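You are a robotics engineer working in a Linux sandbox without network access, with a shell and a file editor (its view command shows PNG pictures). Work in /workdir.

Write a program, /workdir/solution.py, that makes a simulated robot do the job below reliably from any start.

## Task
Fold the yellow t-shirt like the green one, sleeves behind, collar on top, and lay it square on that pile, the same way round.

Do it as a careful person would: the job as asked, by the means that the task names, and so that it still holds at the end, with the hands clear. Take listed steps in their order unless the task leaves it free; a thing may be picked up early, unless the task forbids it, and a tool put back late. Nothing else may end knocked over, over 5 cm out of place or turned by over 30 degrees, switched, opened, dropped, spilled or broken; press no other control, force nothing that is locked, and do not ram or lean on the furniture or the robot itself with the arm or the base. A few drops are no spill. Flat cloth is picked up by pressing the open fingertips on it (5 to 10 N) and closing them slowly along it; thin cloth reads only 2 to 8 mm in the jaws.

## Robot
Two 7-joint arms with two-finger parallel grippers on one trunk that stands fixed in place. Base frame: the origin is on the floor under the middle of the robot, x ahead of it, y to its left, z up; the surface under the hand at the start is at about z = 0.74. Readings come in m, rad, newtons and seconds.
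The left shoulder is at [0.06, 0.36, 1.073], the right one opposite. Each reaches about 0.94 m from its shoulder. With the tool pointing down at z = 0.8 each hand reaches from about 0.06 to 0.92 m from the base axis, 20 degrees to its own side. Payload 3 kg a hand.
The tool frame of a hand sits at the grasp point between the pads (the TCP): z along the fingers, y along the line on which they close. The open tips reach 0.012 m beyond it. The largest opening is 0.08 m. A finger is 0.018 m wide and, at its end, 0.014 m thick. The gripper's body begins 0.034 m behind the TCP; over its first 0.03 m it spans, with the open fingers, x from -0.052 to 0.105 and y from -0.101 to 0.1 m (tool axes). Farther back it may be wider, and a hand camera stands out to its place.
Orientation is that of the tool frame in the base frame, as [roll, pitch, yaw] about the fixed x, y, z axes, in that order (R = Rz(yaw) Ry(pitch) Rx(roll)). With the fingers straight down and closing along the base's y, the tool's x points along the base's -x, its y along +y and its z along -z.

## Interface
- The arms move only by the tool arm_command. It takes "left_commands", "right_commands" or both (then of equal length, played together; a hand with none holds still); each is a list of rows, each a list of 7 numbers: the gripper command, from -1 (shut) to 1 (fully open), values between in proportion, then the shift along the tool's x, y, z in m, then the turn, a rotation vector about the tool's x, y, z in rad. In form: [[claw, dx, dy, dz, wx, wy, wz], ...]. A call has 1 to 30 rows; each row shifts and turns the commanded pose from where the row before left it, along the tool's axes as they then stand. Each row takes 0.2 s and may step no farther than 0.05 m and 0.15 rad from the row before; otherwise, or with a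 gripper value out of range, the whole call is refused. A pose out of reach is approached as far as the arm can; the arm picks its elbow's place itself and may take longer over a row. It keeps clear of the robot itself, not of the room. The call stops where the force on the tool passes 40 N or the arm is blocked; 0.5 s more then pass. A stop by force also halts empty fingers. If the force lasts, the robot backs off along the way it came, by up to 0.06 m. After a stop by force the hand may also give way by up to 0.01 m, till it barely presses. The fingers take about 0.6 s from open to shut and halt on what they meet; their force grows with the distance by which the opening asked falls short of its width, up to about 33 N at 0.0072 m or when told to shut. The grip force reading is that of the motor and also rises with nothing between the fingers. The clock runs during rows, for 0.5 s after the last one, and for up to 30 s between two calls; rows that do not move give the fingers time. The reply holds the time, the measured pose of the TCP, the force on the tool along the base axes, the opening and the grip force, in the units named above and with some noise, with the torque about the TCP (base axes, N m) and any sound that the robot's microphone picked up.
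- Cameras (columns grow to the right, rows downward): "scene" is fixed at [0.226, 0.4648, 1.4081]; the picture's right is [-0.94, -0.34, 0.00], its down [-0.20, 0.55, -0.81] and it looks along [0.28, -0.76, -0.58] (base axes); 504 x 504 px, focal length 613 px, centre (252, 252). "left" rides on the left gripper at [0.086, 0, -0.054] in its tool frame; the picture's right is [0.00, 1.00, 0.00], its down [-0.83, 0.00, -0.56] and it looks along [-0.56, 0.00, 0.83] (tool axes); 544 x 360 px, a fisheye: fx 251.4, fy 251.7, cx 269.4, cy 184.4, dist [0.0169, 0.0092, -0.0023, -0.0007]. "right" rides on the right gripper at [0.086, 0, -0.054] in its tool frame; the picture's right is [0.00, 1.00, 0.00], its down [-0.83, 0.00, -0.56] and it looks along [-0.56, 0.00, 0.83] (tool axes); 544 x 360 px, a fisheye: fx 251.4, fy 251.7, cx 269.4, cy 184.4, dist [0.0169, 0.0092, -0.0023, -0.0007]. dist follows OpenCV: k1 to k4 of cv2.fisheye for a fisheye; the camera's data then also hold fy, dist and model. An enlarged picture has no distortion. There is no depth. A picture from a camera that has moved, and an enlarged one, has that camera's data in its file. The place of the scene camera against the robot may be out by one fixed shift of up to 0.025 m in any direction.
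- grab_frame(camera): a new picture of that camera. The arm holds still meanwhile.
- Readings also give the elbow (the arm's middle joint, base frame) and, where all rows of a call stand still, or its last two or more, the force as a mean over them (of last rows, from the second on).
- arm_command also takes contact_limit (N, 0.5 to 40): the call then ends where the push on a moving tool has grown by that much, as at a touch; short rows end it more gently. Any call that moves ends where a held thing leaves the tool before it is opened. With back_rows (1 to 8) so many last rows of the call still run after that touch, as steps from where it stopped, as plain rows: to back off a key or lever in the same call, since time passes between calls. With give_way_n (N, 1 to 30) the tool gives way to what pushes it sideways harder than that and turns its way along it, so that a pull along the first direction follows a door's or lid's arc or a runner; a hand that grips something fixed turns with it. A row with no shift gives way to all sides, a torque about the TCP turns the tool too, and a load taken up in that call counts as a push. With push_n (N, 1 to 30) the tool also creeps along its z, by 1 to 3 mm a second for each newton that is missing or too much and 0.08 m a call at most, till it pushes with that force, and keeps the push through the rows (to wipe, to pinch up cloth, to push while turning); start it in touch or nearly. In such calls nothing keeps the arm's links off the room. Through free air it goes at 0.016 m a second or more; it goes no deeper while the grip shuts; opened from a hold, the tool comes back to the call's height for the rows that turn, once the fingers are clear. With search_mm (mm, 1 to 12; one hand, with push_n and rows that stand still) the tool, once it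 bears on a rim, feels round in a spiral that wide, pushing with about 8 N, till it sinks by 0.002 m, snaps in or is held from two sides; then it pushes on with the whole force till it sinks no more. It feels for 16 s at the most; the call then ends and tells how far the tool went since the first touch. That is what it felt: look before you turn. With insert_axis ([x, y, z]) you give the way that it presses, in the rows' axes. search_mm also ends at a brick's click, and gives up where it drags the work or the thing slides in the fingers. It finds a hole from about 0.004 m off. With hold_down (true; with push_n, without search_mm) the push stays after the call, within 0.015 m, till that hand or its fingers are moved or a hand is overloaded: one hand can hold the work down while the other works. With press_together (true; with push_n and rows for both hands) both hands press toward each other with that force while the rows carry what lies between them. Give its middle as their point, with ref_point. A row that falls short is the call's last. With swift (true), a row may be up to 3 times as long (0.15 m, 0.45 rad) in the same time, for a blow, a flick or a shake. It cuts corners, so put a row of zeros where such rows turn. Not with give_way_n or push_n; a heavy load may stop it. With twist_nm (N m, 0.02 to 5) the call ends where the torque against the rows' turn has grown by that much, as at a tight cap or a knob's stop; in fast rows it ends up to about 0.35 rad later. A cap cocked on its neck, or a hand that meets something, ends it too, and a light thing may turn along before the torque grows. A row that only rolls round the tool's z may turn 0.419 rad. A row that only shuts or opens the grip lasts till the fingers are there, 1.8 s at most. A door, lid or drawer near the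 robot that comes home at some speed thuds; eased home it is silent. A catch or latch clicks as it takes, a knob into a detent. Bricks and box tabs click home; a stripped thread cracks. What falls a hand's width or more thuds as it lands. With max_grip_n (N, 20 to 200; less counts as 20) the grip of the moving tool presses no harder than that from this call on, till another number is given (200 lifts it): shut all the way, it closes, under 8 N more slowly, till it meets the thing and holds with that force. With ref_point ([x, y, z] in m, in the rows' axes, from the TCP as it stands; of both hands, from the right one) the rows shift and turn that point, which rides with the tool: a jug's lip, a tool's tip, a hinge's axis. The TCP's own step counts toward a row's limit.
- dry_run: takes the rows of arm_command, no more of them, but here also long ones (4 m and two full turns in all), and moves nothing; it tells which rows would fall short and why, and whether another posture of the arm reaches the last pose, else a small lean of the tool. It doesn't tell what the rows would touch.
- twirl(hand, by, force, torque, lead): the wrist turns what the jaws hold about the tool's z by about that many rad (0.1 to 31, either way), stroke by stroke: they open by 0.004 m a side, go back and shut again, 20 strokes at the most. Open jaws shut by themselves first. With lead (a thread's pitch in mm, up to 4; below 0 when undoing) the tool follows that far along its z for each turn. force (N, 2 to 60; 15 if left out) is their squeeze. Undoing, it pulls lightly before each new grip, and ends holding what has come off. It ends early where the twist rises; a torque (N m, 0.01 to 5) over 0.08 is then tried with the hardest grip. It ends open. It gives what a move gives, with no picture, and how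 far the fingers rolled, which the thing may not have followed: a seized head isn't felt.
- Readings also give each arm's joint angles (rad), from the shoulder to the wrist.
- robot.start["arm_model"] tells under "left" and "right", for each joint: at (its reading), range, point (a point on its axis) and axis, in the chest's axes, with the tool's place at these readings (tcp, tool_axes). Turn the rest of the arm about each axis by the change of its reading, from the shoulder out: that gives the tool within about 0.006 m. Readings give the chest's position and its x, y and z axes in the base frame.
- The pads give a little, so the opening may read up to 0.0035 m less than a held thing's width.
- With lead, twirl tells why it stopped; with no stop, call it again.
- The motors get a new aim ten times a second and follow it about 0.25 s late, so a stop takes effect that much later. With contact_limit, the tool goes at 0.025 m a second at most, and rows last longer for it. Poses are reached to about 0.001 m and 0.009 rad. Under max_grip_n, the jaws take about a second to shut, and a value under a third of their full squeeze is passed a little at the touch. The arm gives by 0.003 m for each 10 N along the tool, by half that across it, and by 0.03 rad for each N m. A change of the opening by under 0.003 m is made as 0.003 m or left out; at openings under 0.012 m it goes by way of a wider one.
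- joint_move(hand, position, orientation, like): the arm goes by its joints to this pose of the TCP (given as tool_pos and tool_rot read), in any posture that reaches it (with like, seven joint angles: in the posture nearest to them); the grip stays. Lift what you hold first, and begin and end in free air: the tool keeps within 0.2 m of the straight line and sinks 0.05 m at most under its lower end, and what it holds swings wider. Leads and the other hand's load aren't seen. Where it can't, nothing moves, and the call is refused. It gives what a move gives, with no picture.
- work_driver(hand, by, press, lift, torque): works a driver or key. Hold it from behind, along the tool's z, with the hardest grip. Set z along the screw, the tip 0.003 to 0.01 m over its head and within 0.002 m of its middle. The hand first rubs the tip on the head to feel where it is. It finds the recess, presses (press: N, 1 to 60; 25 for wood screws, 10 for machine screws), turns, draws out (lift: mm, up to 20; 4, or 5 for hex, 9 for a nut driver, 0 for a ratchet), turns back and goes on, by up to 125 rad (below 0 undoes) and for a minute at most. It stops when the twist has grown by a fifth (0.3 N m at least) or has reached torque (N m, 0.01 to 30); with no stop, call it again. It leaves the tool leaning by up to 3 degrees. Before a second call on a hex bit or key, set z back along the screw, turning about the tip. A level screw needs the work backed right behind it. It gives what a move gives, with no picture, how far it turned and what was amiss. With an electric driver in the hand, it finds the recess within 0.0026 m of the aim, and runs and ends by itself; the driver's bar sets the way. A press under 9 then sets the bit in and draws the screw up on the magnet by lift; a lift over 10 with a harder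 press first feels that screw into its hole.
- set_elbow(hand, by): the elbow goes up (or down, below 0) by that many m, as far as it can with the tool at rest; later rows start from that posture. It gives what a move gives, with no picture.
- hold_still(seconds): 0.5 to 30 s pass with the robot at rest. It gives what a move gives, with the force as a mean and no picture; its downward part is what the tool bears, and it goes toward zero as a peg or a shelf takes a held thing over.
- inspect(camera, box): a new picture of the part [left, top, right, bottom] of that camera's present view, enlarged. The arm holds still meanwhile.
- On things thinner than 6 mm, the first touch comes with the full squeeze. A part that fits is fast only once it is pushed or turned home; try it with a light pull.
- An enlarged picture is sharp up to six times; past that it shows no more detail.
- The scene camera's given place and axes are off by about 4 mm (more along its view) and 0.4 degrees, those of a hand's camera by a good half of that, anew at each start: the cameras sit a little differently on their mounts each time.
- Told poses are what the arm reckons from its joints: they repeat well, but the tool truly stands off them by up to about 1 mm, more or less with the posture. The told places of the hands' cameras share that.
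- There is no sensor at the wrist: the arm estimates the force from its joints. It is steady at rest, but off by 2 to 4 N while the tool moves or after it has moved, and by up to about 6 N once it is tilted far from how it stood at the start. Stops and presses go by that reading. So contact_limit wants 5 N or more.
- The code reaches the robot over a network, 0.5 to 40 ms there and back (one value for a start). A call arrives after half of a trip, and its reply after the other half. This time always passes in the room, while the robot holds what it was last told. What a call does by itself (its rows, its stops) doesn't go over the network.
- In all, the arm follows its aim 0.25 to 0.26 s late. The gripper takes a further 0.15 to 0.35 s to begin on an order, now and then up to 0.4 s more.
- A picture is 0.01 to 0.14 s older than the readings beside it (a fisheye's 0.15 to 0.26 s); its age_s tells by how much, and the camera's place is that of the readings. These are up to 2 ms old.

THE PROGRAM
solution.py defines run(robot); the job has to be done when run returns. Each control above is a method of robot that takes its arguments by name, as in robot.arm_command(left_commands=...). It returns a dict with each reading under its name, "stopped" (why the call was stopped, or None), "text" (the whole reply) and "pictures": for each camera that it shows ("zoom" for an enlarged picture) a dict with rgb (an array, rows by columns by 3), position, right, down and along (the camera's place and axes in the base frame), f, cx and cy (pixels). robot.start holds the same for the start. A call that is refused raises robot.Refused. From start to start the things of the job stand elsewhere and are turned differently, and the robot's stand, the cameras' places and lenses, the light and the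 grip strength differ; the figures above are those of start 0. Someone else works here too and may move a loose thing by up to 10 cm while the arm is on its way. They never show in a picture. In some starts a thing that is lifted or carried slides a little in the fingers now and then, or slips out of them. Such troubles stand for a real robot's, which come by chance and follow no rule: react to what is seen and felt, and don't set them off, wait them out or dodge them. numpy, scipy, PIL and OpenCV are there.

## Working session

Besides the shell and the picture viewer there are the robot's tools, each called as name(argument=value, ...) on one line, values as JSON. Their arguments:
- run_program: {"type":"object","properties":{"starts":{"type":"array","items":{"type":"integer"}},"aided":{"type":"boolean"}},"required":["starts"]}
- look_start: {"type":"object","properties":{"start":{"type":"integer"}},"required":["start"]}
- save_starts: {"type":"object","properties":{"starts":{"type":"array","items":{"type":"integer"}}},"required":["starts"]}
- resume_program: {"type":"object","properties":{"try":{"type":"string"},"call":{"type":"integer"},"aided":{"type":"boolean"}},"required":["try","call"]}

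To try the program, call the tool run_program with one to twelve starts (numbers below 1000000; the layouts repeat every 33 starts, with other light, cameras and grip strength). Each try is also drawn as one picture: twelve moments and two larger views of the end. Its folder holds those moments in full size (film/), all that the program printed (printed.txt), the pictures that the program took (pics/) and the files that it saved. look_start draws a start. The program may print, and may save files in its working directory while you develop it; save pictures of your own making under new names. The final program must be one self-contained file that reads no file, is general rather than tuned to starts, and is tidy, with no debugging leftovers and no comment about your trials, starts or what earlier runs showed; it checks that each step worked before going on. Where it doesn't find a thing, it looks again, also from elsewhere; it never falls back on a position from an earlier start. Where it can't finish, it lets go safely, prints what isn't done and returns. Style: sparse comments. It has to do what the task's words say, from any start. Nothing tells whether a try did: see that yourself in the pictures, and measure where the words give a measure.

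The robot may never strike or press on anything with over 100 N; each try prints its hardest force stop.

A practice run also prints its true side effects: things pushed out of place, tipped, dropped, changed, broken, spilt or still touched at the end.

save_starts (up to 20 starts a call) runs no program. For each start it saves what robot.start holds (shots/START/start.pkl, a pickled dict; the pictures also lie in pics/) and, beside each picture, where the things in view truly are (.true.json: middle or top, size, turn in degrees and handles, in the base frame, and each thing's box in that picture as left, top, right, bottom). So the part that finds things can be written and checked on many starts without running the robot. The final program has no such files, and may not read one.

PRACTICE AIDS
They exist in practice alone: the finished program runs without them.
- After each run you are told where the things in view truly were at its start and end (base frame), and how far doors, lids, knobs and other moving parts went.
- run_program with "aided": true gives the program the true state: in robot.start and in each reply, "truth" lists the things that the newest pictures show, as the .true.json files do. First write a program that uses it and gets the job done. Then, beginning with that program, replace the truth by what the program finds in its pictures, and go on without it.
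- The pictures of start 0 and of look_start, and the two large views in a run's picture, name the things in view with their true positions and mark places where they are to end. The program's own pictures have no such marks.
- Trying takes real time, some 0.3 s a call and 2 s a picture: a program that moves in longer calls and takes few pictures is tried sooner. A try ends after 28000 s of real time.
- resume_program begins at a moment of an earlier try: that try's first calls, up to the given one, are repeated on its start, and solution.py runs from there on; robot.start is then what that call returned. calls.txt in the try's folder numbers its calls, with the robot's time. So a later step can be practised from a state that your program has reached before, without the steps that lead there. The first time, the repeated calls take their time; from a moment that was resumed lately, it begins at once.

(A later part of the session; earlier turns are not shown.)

View /workdir/dev/m1.png

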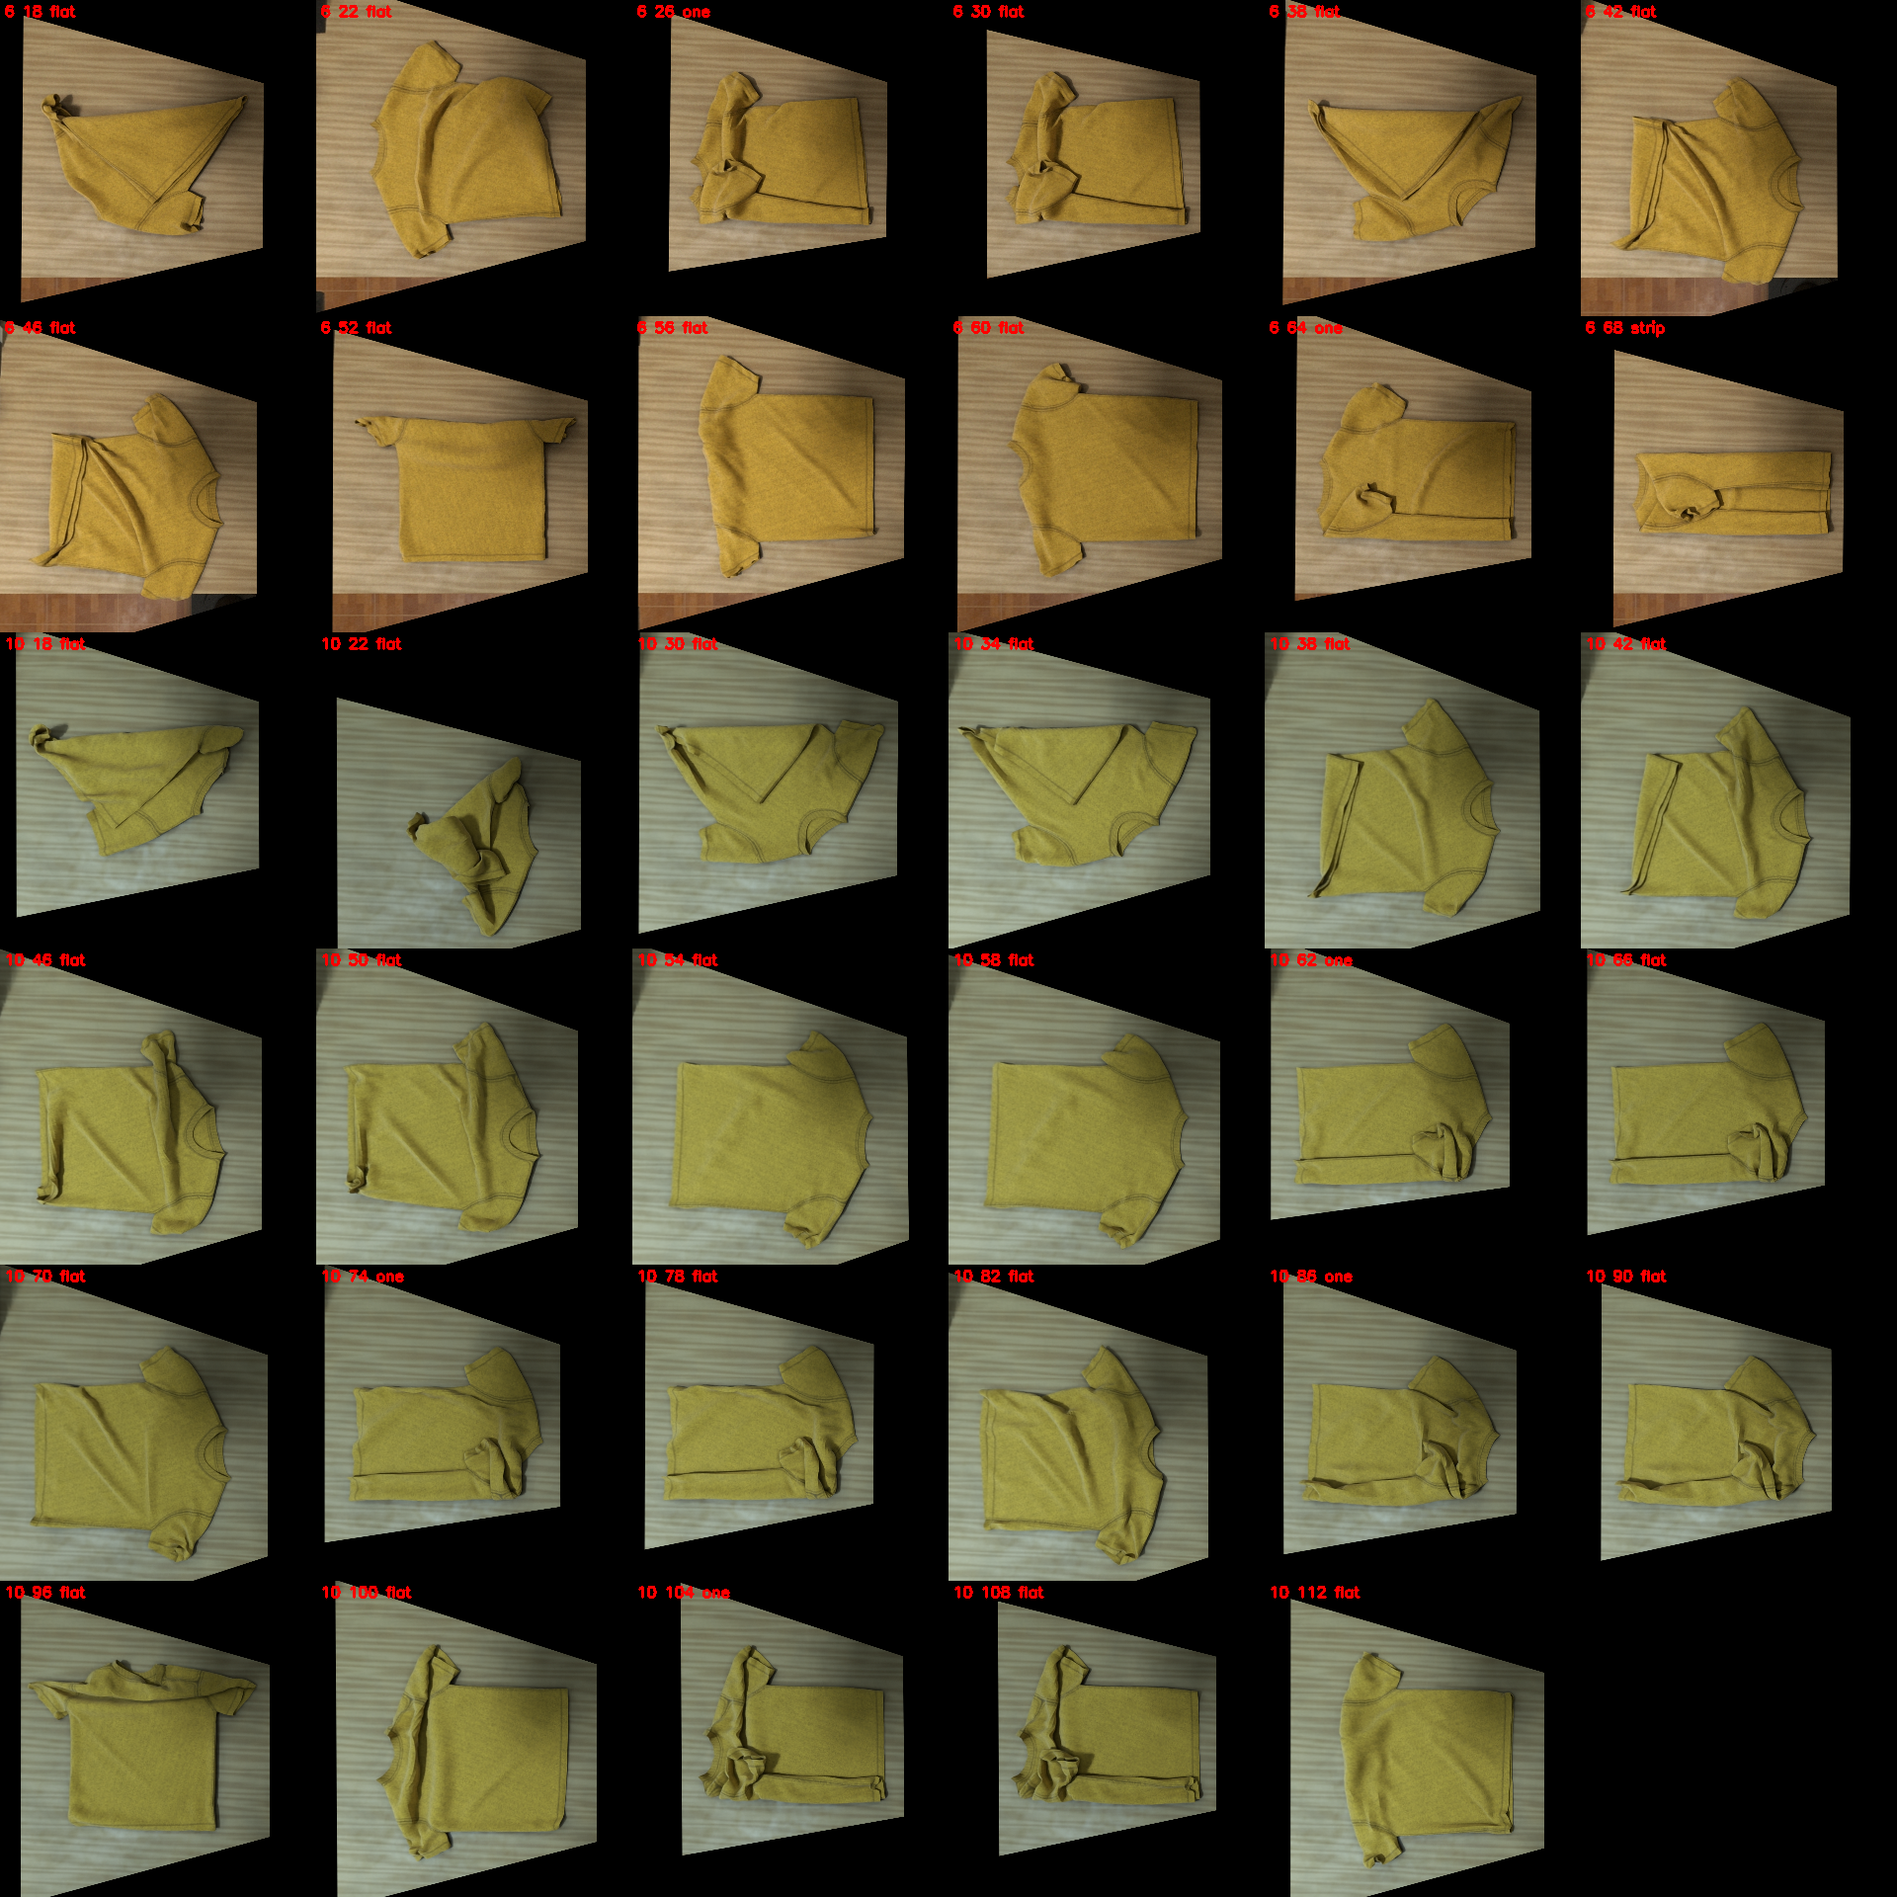

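```bash
cd /workdir; python3 -m dev.sv 7 276 023_start4:9-200 023_start3:9-62
```

```text
(no output)
```

View /workdir/dev/m1.png

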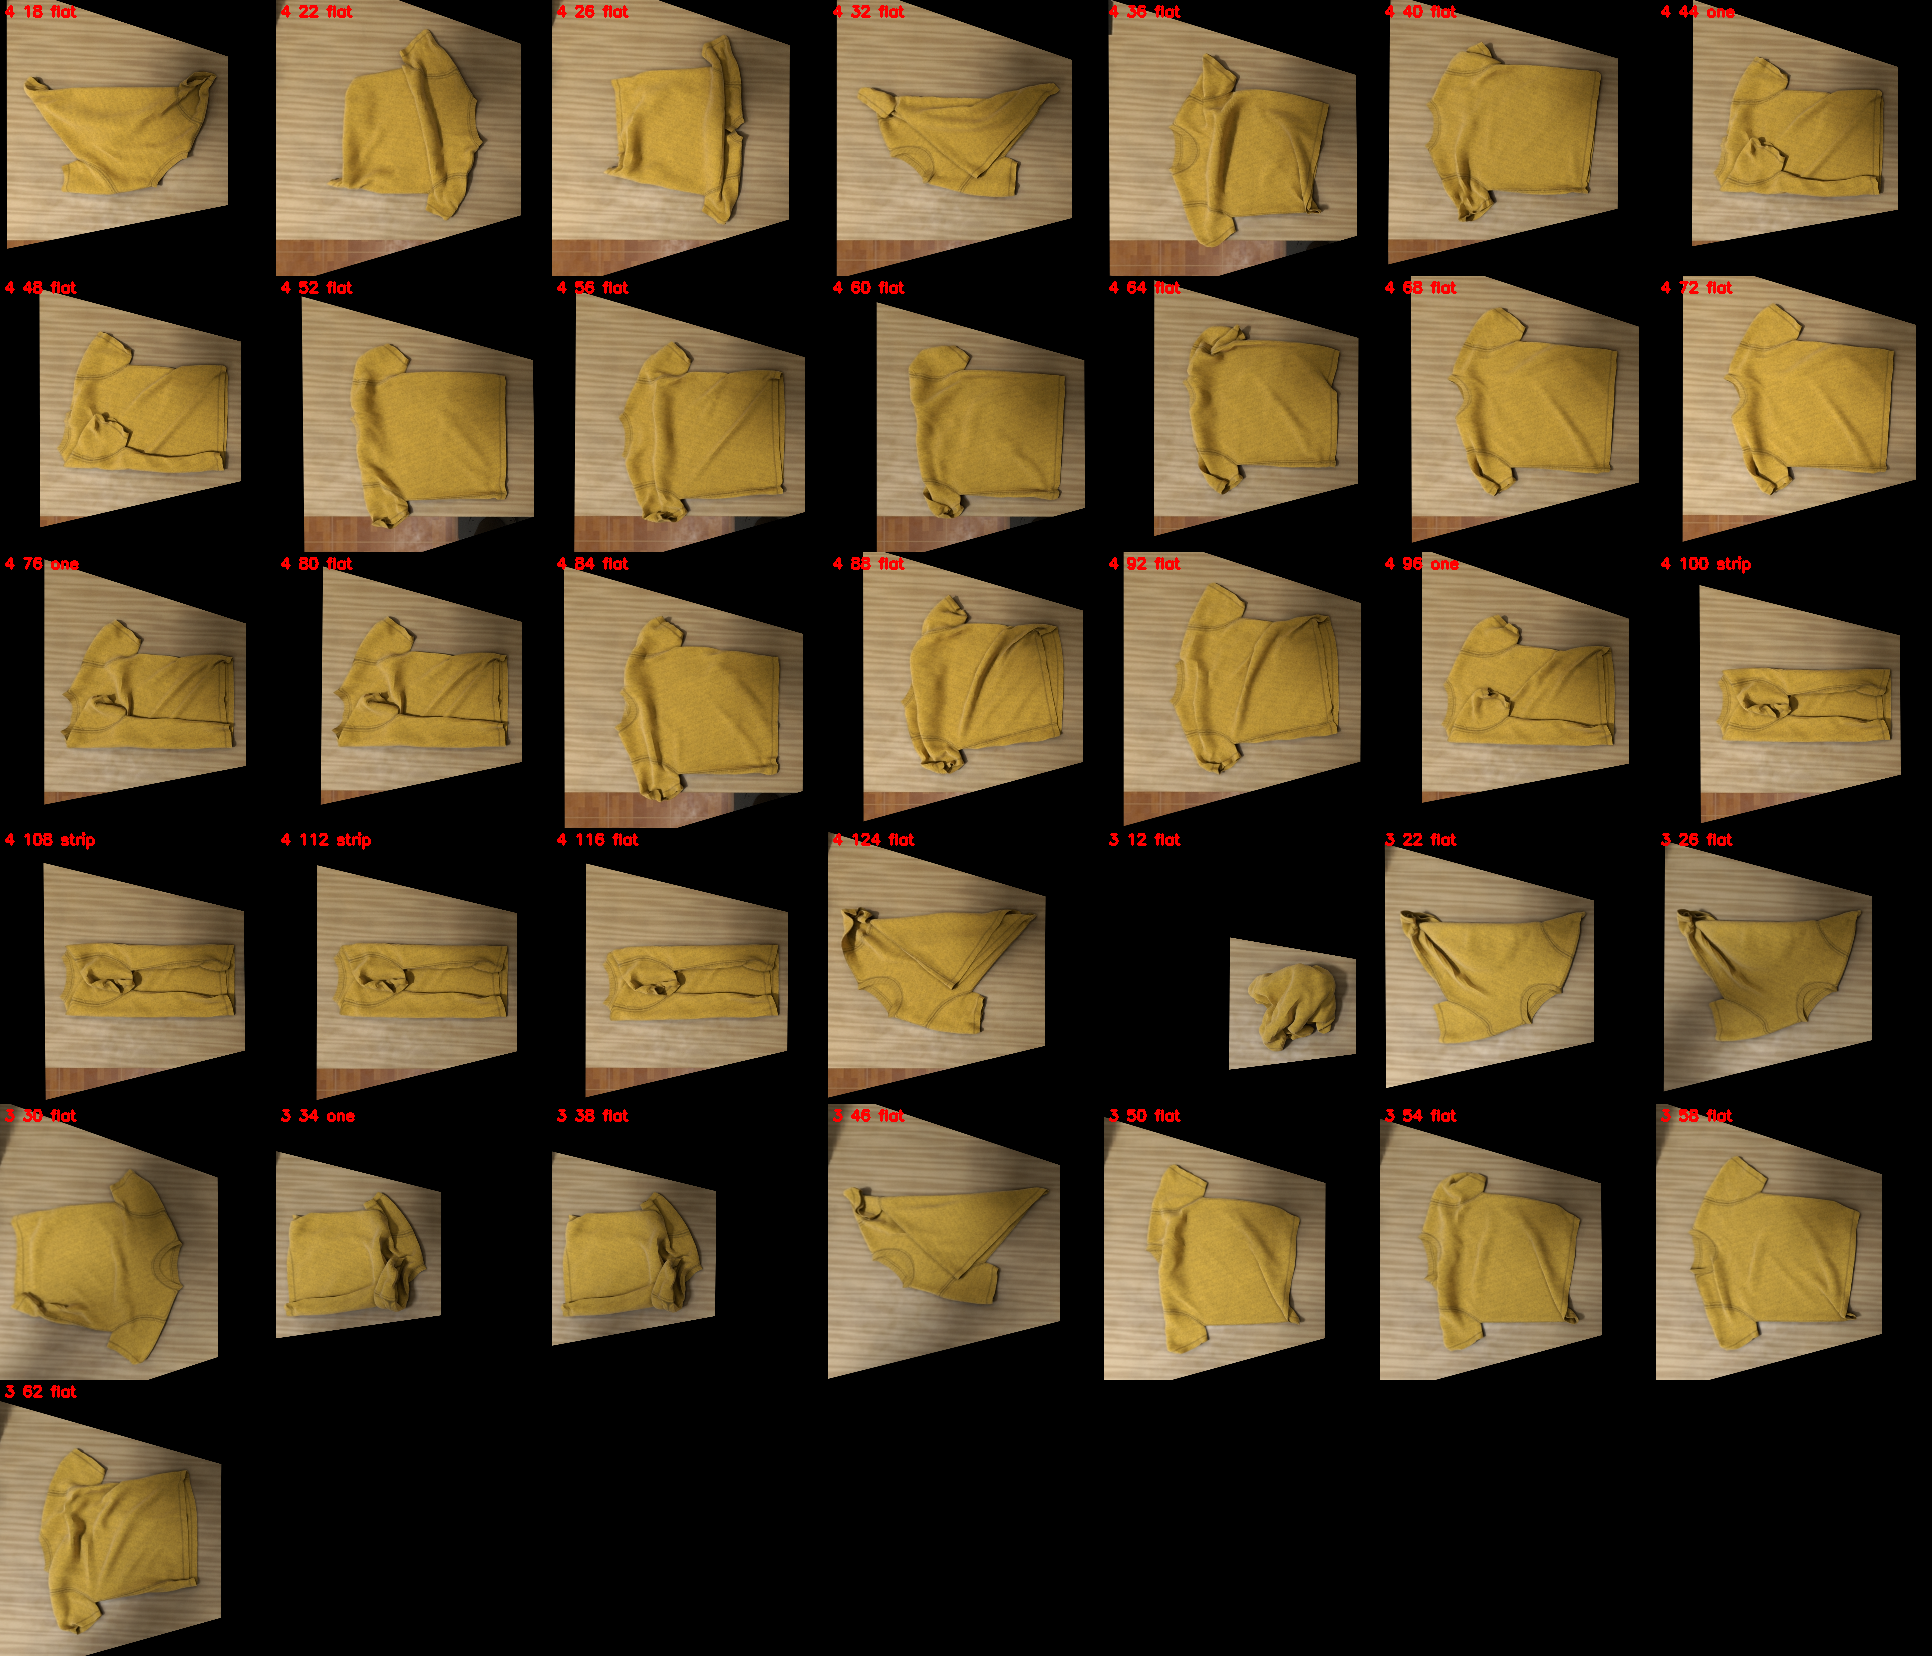

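```bash
cd /workdir; python3 -m dev.sv 7 276 023_start9:9-110 023_start25:9-200; ls runs | sed 's/_start.*//' | uniq -c | tr '\n' ' '; ls dev; for i in 1 2 3 4 5 6 7 8 9 10 11 12; do echo "e$i: $(wc -l < dev/e$i.py) $(grep -h '^def ' dev/e$i.py | sed 's/def //; s/(.*//' | tr '\n' ' ')"; done
```

```text
      1 003       4 004       8 005      12 006       1 007       1 008       1 009       1 010       1 011       1 012       1 013       2 014       2 015       2 016       1 017      12 018       2 019      12 020       8 021       8 022       8 023 base.py
e1.py
e10.py
e11.py
e12.py
e2.py
e3.py
e4.py
e5.py
e6.py
e7.py
e8.py
e9.py
ed.py
fake.py
ikt.py
kin.py
lay.py
lg.sh
m1.png
m2.png
mont.py
pk.py
pv.py
rigid.py
sol.py
sol_v1.py
sv.py
t1.py
t2.py
tools.py
vis.py
zv.py
e1: 26 run 
e2: 59 survey shake run 
e3: 100 inward survey tip_spot own hang_and_lay spread two run 
e4: 120 natural tip_spot yellow_truth release string_out spread body run 
e5: 157 natural reaches release view corner side_spots take lay fold_over clipped flatten second_side halve body run 
e6: 235 natural reaches release view corner side_spots take lay fold_over clipped flatten second_side halve find_pile stack body run 
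e7: 173 natural reaches release view corner side_spots take lay fold_over clipped flatten second_side dry pair_legs body run 
e8: 254 natural reaches release view corner side_spots take lay fold_over clipped flatten second_side dry pair_legs find_pile peek halve stack body run 
e9: 41 piles said body run 
e10: 73 natural release view peek pair body run 
e11: 27 body run 
e12: 58 chain swing feel body run 
```

View /workdir/dev/m1.png

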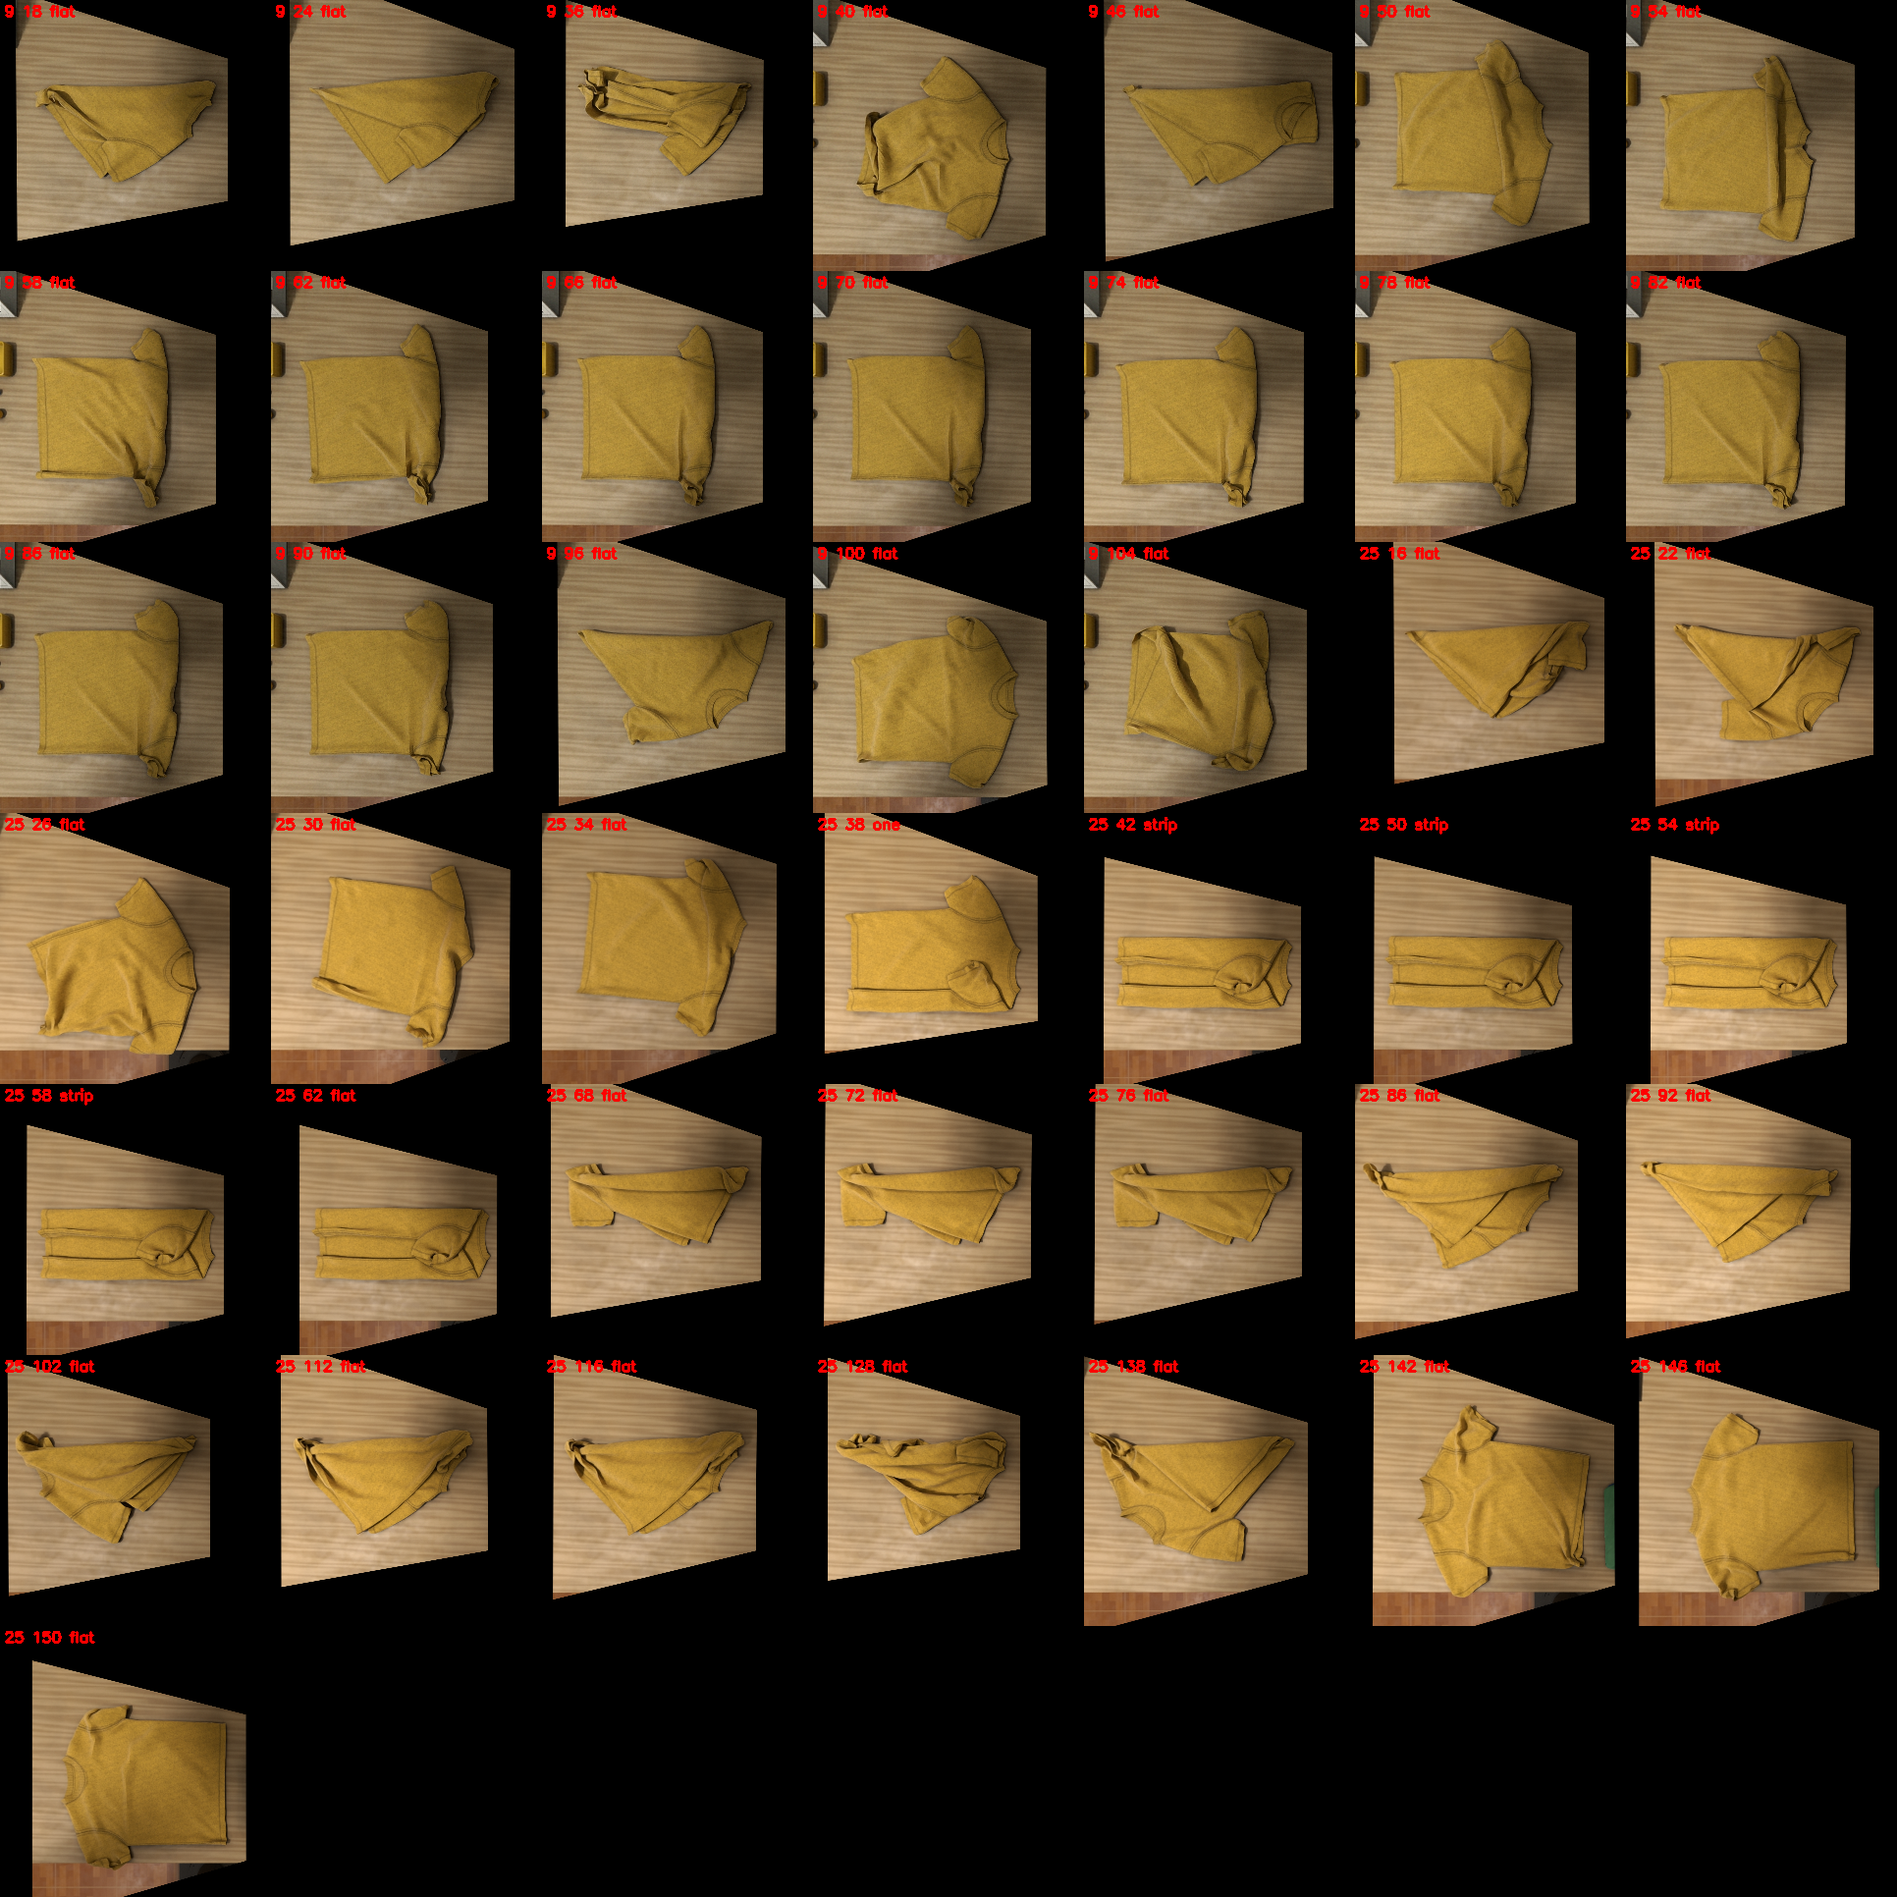

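```bash
cd /workdir; sed -n '/^def halve/,/^def body/p' dev/e8.py; for r in 008 009 010 011 012 013 014 015 016 017; do for d in runs/${r}_*; do echo "$d: $(ls $d | grep pkl | sed 's/.pkl//; s/^v0//' | grep -v '_l$\|_r$\|_lz$' | tr '\n' ' ')"; done; done; which gcc cc g++ clang tcc rustc go; python3 -c "import numba" 
```

```text
def halve(g, F):
    poses, legs = pair_legs(F, 0.424, 0, 0.156, -0.2, -0.2, 0.15, 0.056)
    g.route(*legs[:2], speed=0.45, spin=2)
    pinch(g, poses, BITE, top=TABLE + 0.005)
    g.route(*legs[3:], speed=0.18)
    g.log("halved")
    release(g, HANDS, shift=-0.015 * F.axis)
    g.route({h: (g.pos(h) + [0.06 * np.sign(g.pos(h)[0] - g.pos(HANDS[h == "left"])[0]), 0.06 * SIDE[h], 0.1],) for h in HANDS}, speed=0.45)


def stack(g, S, F, how):
    yc = (S["low"] + S["high"]) / 2
    m, pics = view(g, 0.55, yc, "packet")
    Q = F.into(GRID[m])
    lo, hi = np.percentile(Q[:, 1], [1, 99])
    mid = (lo + hi) / 2
    edge = Q[np.abs(Q[:, 1] - mid) < 0.03, 0].max()
    note("packet", Q.min(0), Q.max(0), edge, mid)
    g.route({"left": ([0.3, 0.5, 1.2],)}, speed=0.45)
    pile = find_pile(g, S)
    top = 0.782
    if how == "corner":
        d = unit([0.115, -0.095])
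        q = Q[np.argmax(Q @ d)] - 0.01 * d
        size = 0.28
        goal = pile.out([-0.115, -0.095]) + 0.02 * unit([0.115, 0.095]) @ pile.axes
        trail = unit([0.115, 0.095]) @ pile.axes
        d = d @ F.axes
        R = down(heading(d) + np.pi / 2 + (np.pi if heading(d) < 0 else 0))
    else:
        d, q, size = F.axis, np.array([edge - 0.008, mid]), 0.229
        goal, trail = pile.out([-0.115, 0]), pile.axis
        R = down((F.angle % np.pi) - np.pi / 2)
    p = F.out(q)
    g.route({"right": ([*p, 1.0], down(0.8))}, {"right": ([*p, 0.88], R, claw_of(0.05))}, speed=0.45, spin=2)
    pinch(g, {"right": (p, R)}, 0.05, top=TABLE + 0.01)
    swing = (heading(trail) - heading(d) + np.pi) % (2 * np.pi) - np.pi
    if how == "corner" and swing > 0:
        swing -= 2 * np.pi
    g.route({"right": ([*(p - 0.07 * d), 0.9],)}, {"right": ([*(p - 0.15 * d), top + size + 0.04],)}, speed=0.2)
    g.log("lifted")
    peek(g, "lifted", g.pos("right") - 0.1 * UP)
    start = goal + (size + 0.02) * trail
    g.route({"right": ([*(g.pos("right")[:2] + start) / 2, top + size + 0.04], turn(UP, swing / 2) @ R)}, {"right": ([*start, top + size + 0.04], turn(UP, swing) @ R)}, speed=0.2, spin=1.0)
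    g.log("over")
    peek(g, "over", g.pos("right") - 0.1 * UP)
    R = turn(UP, swing) @ R
    if how == "corner":
        R = turn([1, 0, 0], -0.5) @ down(-1.25)
    g.route({"right": ([*start, top + size + 0.02],)}, {"right": ([*(start - 0.06 * trail), top + size - 0.01],)},
            {"right": ([*(goal + 0.14 * trail), top + 0.15],)}, speed=0.15)
    peek(g, "mid", g.pos("right") - 0.05 * UP)
    g.route({"right": ([*(goal + 0.03 * trail), top + 0.05], R)}, {"right": ([*goal, top + 0.035],)}, speed=0.15)
    g.log("placed")
    release(g, ["right"])
    find_pile(g, S)
    peek(g, "end", [*pile.origin, 0.8])


def body(g):
runs/008_start25: 06_flat_rz 10_flat_rz 14_one_rz 18_strip_rz 
runs/009_start25: 04_strip_rz 08_packet_rz 10_pile_rz 
runs/010_start25: 04_strip_rz 
runs/011_start2: 08_flat_rz 
runs/012_start25: 
runs/013_start25: 04_packet_rz 06_pile_rz 07_lifted_s 08_lifted_sz 09_over_sz 10_mid_sz 12_pile_rz 13_end_sz 
runs/014_start25: 
runs/014_start8: 
runs/015_start25: 
runs/015_start8: 
runs/016_start12: 
runs/016_start21: 
runs/017_start25: 01_hung_s 04_turned_s 07_half_s 13_end_rz which: no gcc in (/usr/local/sbin:/usr/local/bin:/usr/sbin:/usr/bin:/sbin:/bin)
which: no cc in (/usr/local/sbin:/usr/local/bin:/usr/sbin:/usr/bin:/sbin:/bin)
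which: no g++ in (/usr/local/sbin:/usr/local/bin:/usr/sbin:/usr/bin:/sbin:/bin)
which: no clang in (/usr/local/sbin:/usr/local/bin:/usr/sbin:/usr/bin:/sbin:/bin)
which: no tcc in (/usr/local/sbin:/usr/local/bin:/usr/sbin:/usr/bin:/sbin:/bin)
which: no rustc in (/usr/local/sbin:/usr/local/bin:/usr/sbin:/usr/bin:/sbin:/bin)
which: no go in (/usr/local/sbin:/usr/local/bin:/usr/sbin:/usr/bin:/sbin:/bin)
Traceback (most recent call last):
  File "<string>", line 1, in <module>
    import numba
ModuleNotFoundError: No module named 'numba'
```

```bash
cd /workdir; for s in 2 3 4 5 6 9 10 25; do echo "== $s"; grep -e '^  shut' -e '^  near' -e '^one t' -e '^strip t' -e '^  side' runs/023_start$s/log.txt | python3 -c "
import sys,re
o=[];tag='u';t0=0
for l in sys.stdin:
    if l.startswith('  side'): tag='S'
    elif l.startswith('one'): tag='F'
    elif l.startswith('strip'): tag='X'
    elif l.startswith('  near'): t0=float(re.search(r't=([\d.]+)',l).group(1))
    else:
        w=re.findall(r' w([-\d.]+)',l); t=float(re.search(r't=([\d.]+)',l).group(1))
        if tag!='u': o.append(f'{tag}{float(w[0])*1e3:.1f}/{float(w[1])*1e3:.1f}({t-t0:.0f}s)')
        tag='u'
print(' '.join(o))"; done
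```

```text
== 2
S8.1/4.5(3s) S2.5/2.8(4s) S2.8/4.2(12s) S3.9/4.2(7s) S4.2/3.9(7s) F3.9/3.4(8s) X3.9/4.8(8s)
== 3
S4.4/3.5(8s) S3.7/4.4(4s) F7.7/79.6(4s) S3.7/3.3(8s) S3.5/3.7(8s) S4.0/4.2(7s) S3.1/4.2(7s)
== 4
S4.8/4.1(4s) S11.3/12.0(2s) S4.1/4.3(8s) S4.1/3.8(7s) S4.1/3.6(8s) S3.8/3.4(8s) S4.6/4.3(7s) S4.8/2.9(4s) S4.1/4.6(12s) S4.6/4.8(7s) S2.9/3.1(2s) S4.3/3.8(8s) S4.1/4.1(8s) S4.3/3.6(7s) S3.6/3.1(8s) F3.8/4.8(7s) X0.0/4.6(7s) X1.4/3.4(7s) S3.4/3.1(7s)
== 5
S4.8/3.9(8s) S4.5/3.9(8s) F3.4/3.9(7s) X1.7/4.5(7s)
== 6
S3.5/3.5(7s) S3.8/2.8(8s) F3.8/80.1(3s) S3.5/4.2(8s) S3.5/3.8(8s) S4.2/3.8(12s) S3.8/3.8(8s) F4.6/3.2(12s) X1.8/1.8(2s)
== 9
S6.5/4.0(8s) S4.7/3.4(8s) S4.0/4.0(8s) S3.8/3.6(8s) S3.2/5.2(7s) S3.2/6.3(7s) S3.4/6.5(9s) S3.8/6.5(8s) S4.0/6.3(7s) S4.0/6.3(8s) S4.1/6.5(8s) S4.7/4.1(8s) S3.2/6.3(8s) S3.8/4.3(7s)
== 10
S7.4/2.9(8s) S5.4/4.2(4s) S4.8/6.1(10s) S4.5/6.4(7s) S4.5/5.1(7s) S3.8/5.1(7s) S2.9/3.5(7s) S2.9/3.8(9s) S2.9/2.9(7s) S3.5/4.2(7s) S3.8/3.8(8s) S3.2/4.8(8s) F1.9/79.4(3s) S3.5/5.1(7s) S3.5/4.2(8s) S3.8/3.5(8s) S4.5/4.2(8s)
== 25
S4.4/3.7(12s) S4.1/3.3(7s) S3.0/3.3(12s) S3.0/3.7(12s) F3.7/3.7(7s) X0.0/4.1(7s) X0.0/3.3(7s) X0.0/3.3(7s) S3.7/4.1(7s) S3.3/4.1(12s) S4.4/3.7(8s)
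```

```bash
cd /workdir; python3 -m dev.pv 5 380 '009_start25/v*8_packet_rz' '013_start25/v*z' '017_start25/v*' '023_start25/v050*' '023_start6/v076*'; grep -v -e '^   pile' -e swing -e dry runs/013_start25/log.txt | cut -c1-200 | tail -14; cat runs/023_start25/calls.txt | sed -n 1,5p | cut -c1-200
```

```text
     []
halved t=174.5/116 | l [0.641 0.219 0.782] F[-2.5, -0.9, 0.8] w0.0033 | r [0.485 0.224 0.783] F[1.4, 0.5, -0.8] w0.0026 el -0.14
packet t=180.6/156 | l [0.549 0.258 1.169] F[-2.4, -2.3, 1.6] w0.0799 | r [ 0.55  -0.081  1.17 ] F[-0.3, 1.2, -0.5] w0.0799 el -0.32
packet [ 0.00711276 -0.09961391] [0.25371116 0.10165808] 0.25351998464845255 0.0009313053342766345
pile t=184.6/161 | l [0.303 0.5   1.202] F[-4.1, -2.4, 1.8] w0.0799 | r [ 0.42  -0.339  1.101] F[2.2, 1.3, 0.6] w0.0799 el -0.33
pile 512.4593505859375 -383.1028747558594 (178.16445922851562, 212.3387908935547) -4.864509582519552
pinch near t=189.0/175 | l [0.303 0.501 1.202] F[-3.3, -1.2, 0.2] w0.0799 | r [0.477 0.061 0.763] F[0.5, -0.1, 2.0] w0.05 el -0.26
pinch shut t=191.8/212 | l [0.303 0.501 1.201] F[-3.2, -0.8, 0.0] w0.0799 | r [0.477 0.062 0.76 ] F[1.8, 1.1, 6.4] w0.0037 el -0.26
     []
lifted t=194.3/240 | l [0.303 0.5   1.202] F[-2.0, -1.0, -0.2] w0.0799 | r [0.577 0.173 1.099] F[1.0, 0.3, -1.3] w0.0037 el -0.2
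over t=198.6/280 | l [0.303 0.501 1.201] F[-2.8, -0.5, 0.9] w0.0799 | r [ 0.654 -0.285  1.101] F[0.4, 0.5, -0.6] w0.003 el -0.35
placed t=205.6/357 | l [0.303 0.501 1.201] F[-2.9, -1.9, 3.0] w0.0799 | r [ 0.406 -0.458  0.818] F[1.1, 2.2, 3.3] w0.0026 el -0.12
pile t=209.8/391 | l [0.303 0.501 1.201] F[-0.9, -1.1, -0.8] w0.0799 | r [ 0.419 -0.338  1.1  ] F[-0.2, -0.6, -0.2] w0.0248 el -0.2
pile 421.687744140625 -339.4642028808594 (115.35395812988281, 35.89044952392578) 63.92464065551758
1 0.1 s dry_run
2 2.2 s arm_command
3 2.2 s grab_frame
4 2.3 s grab_frame
5 5.7 s joint_move
```

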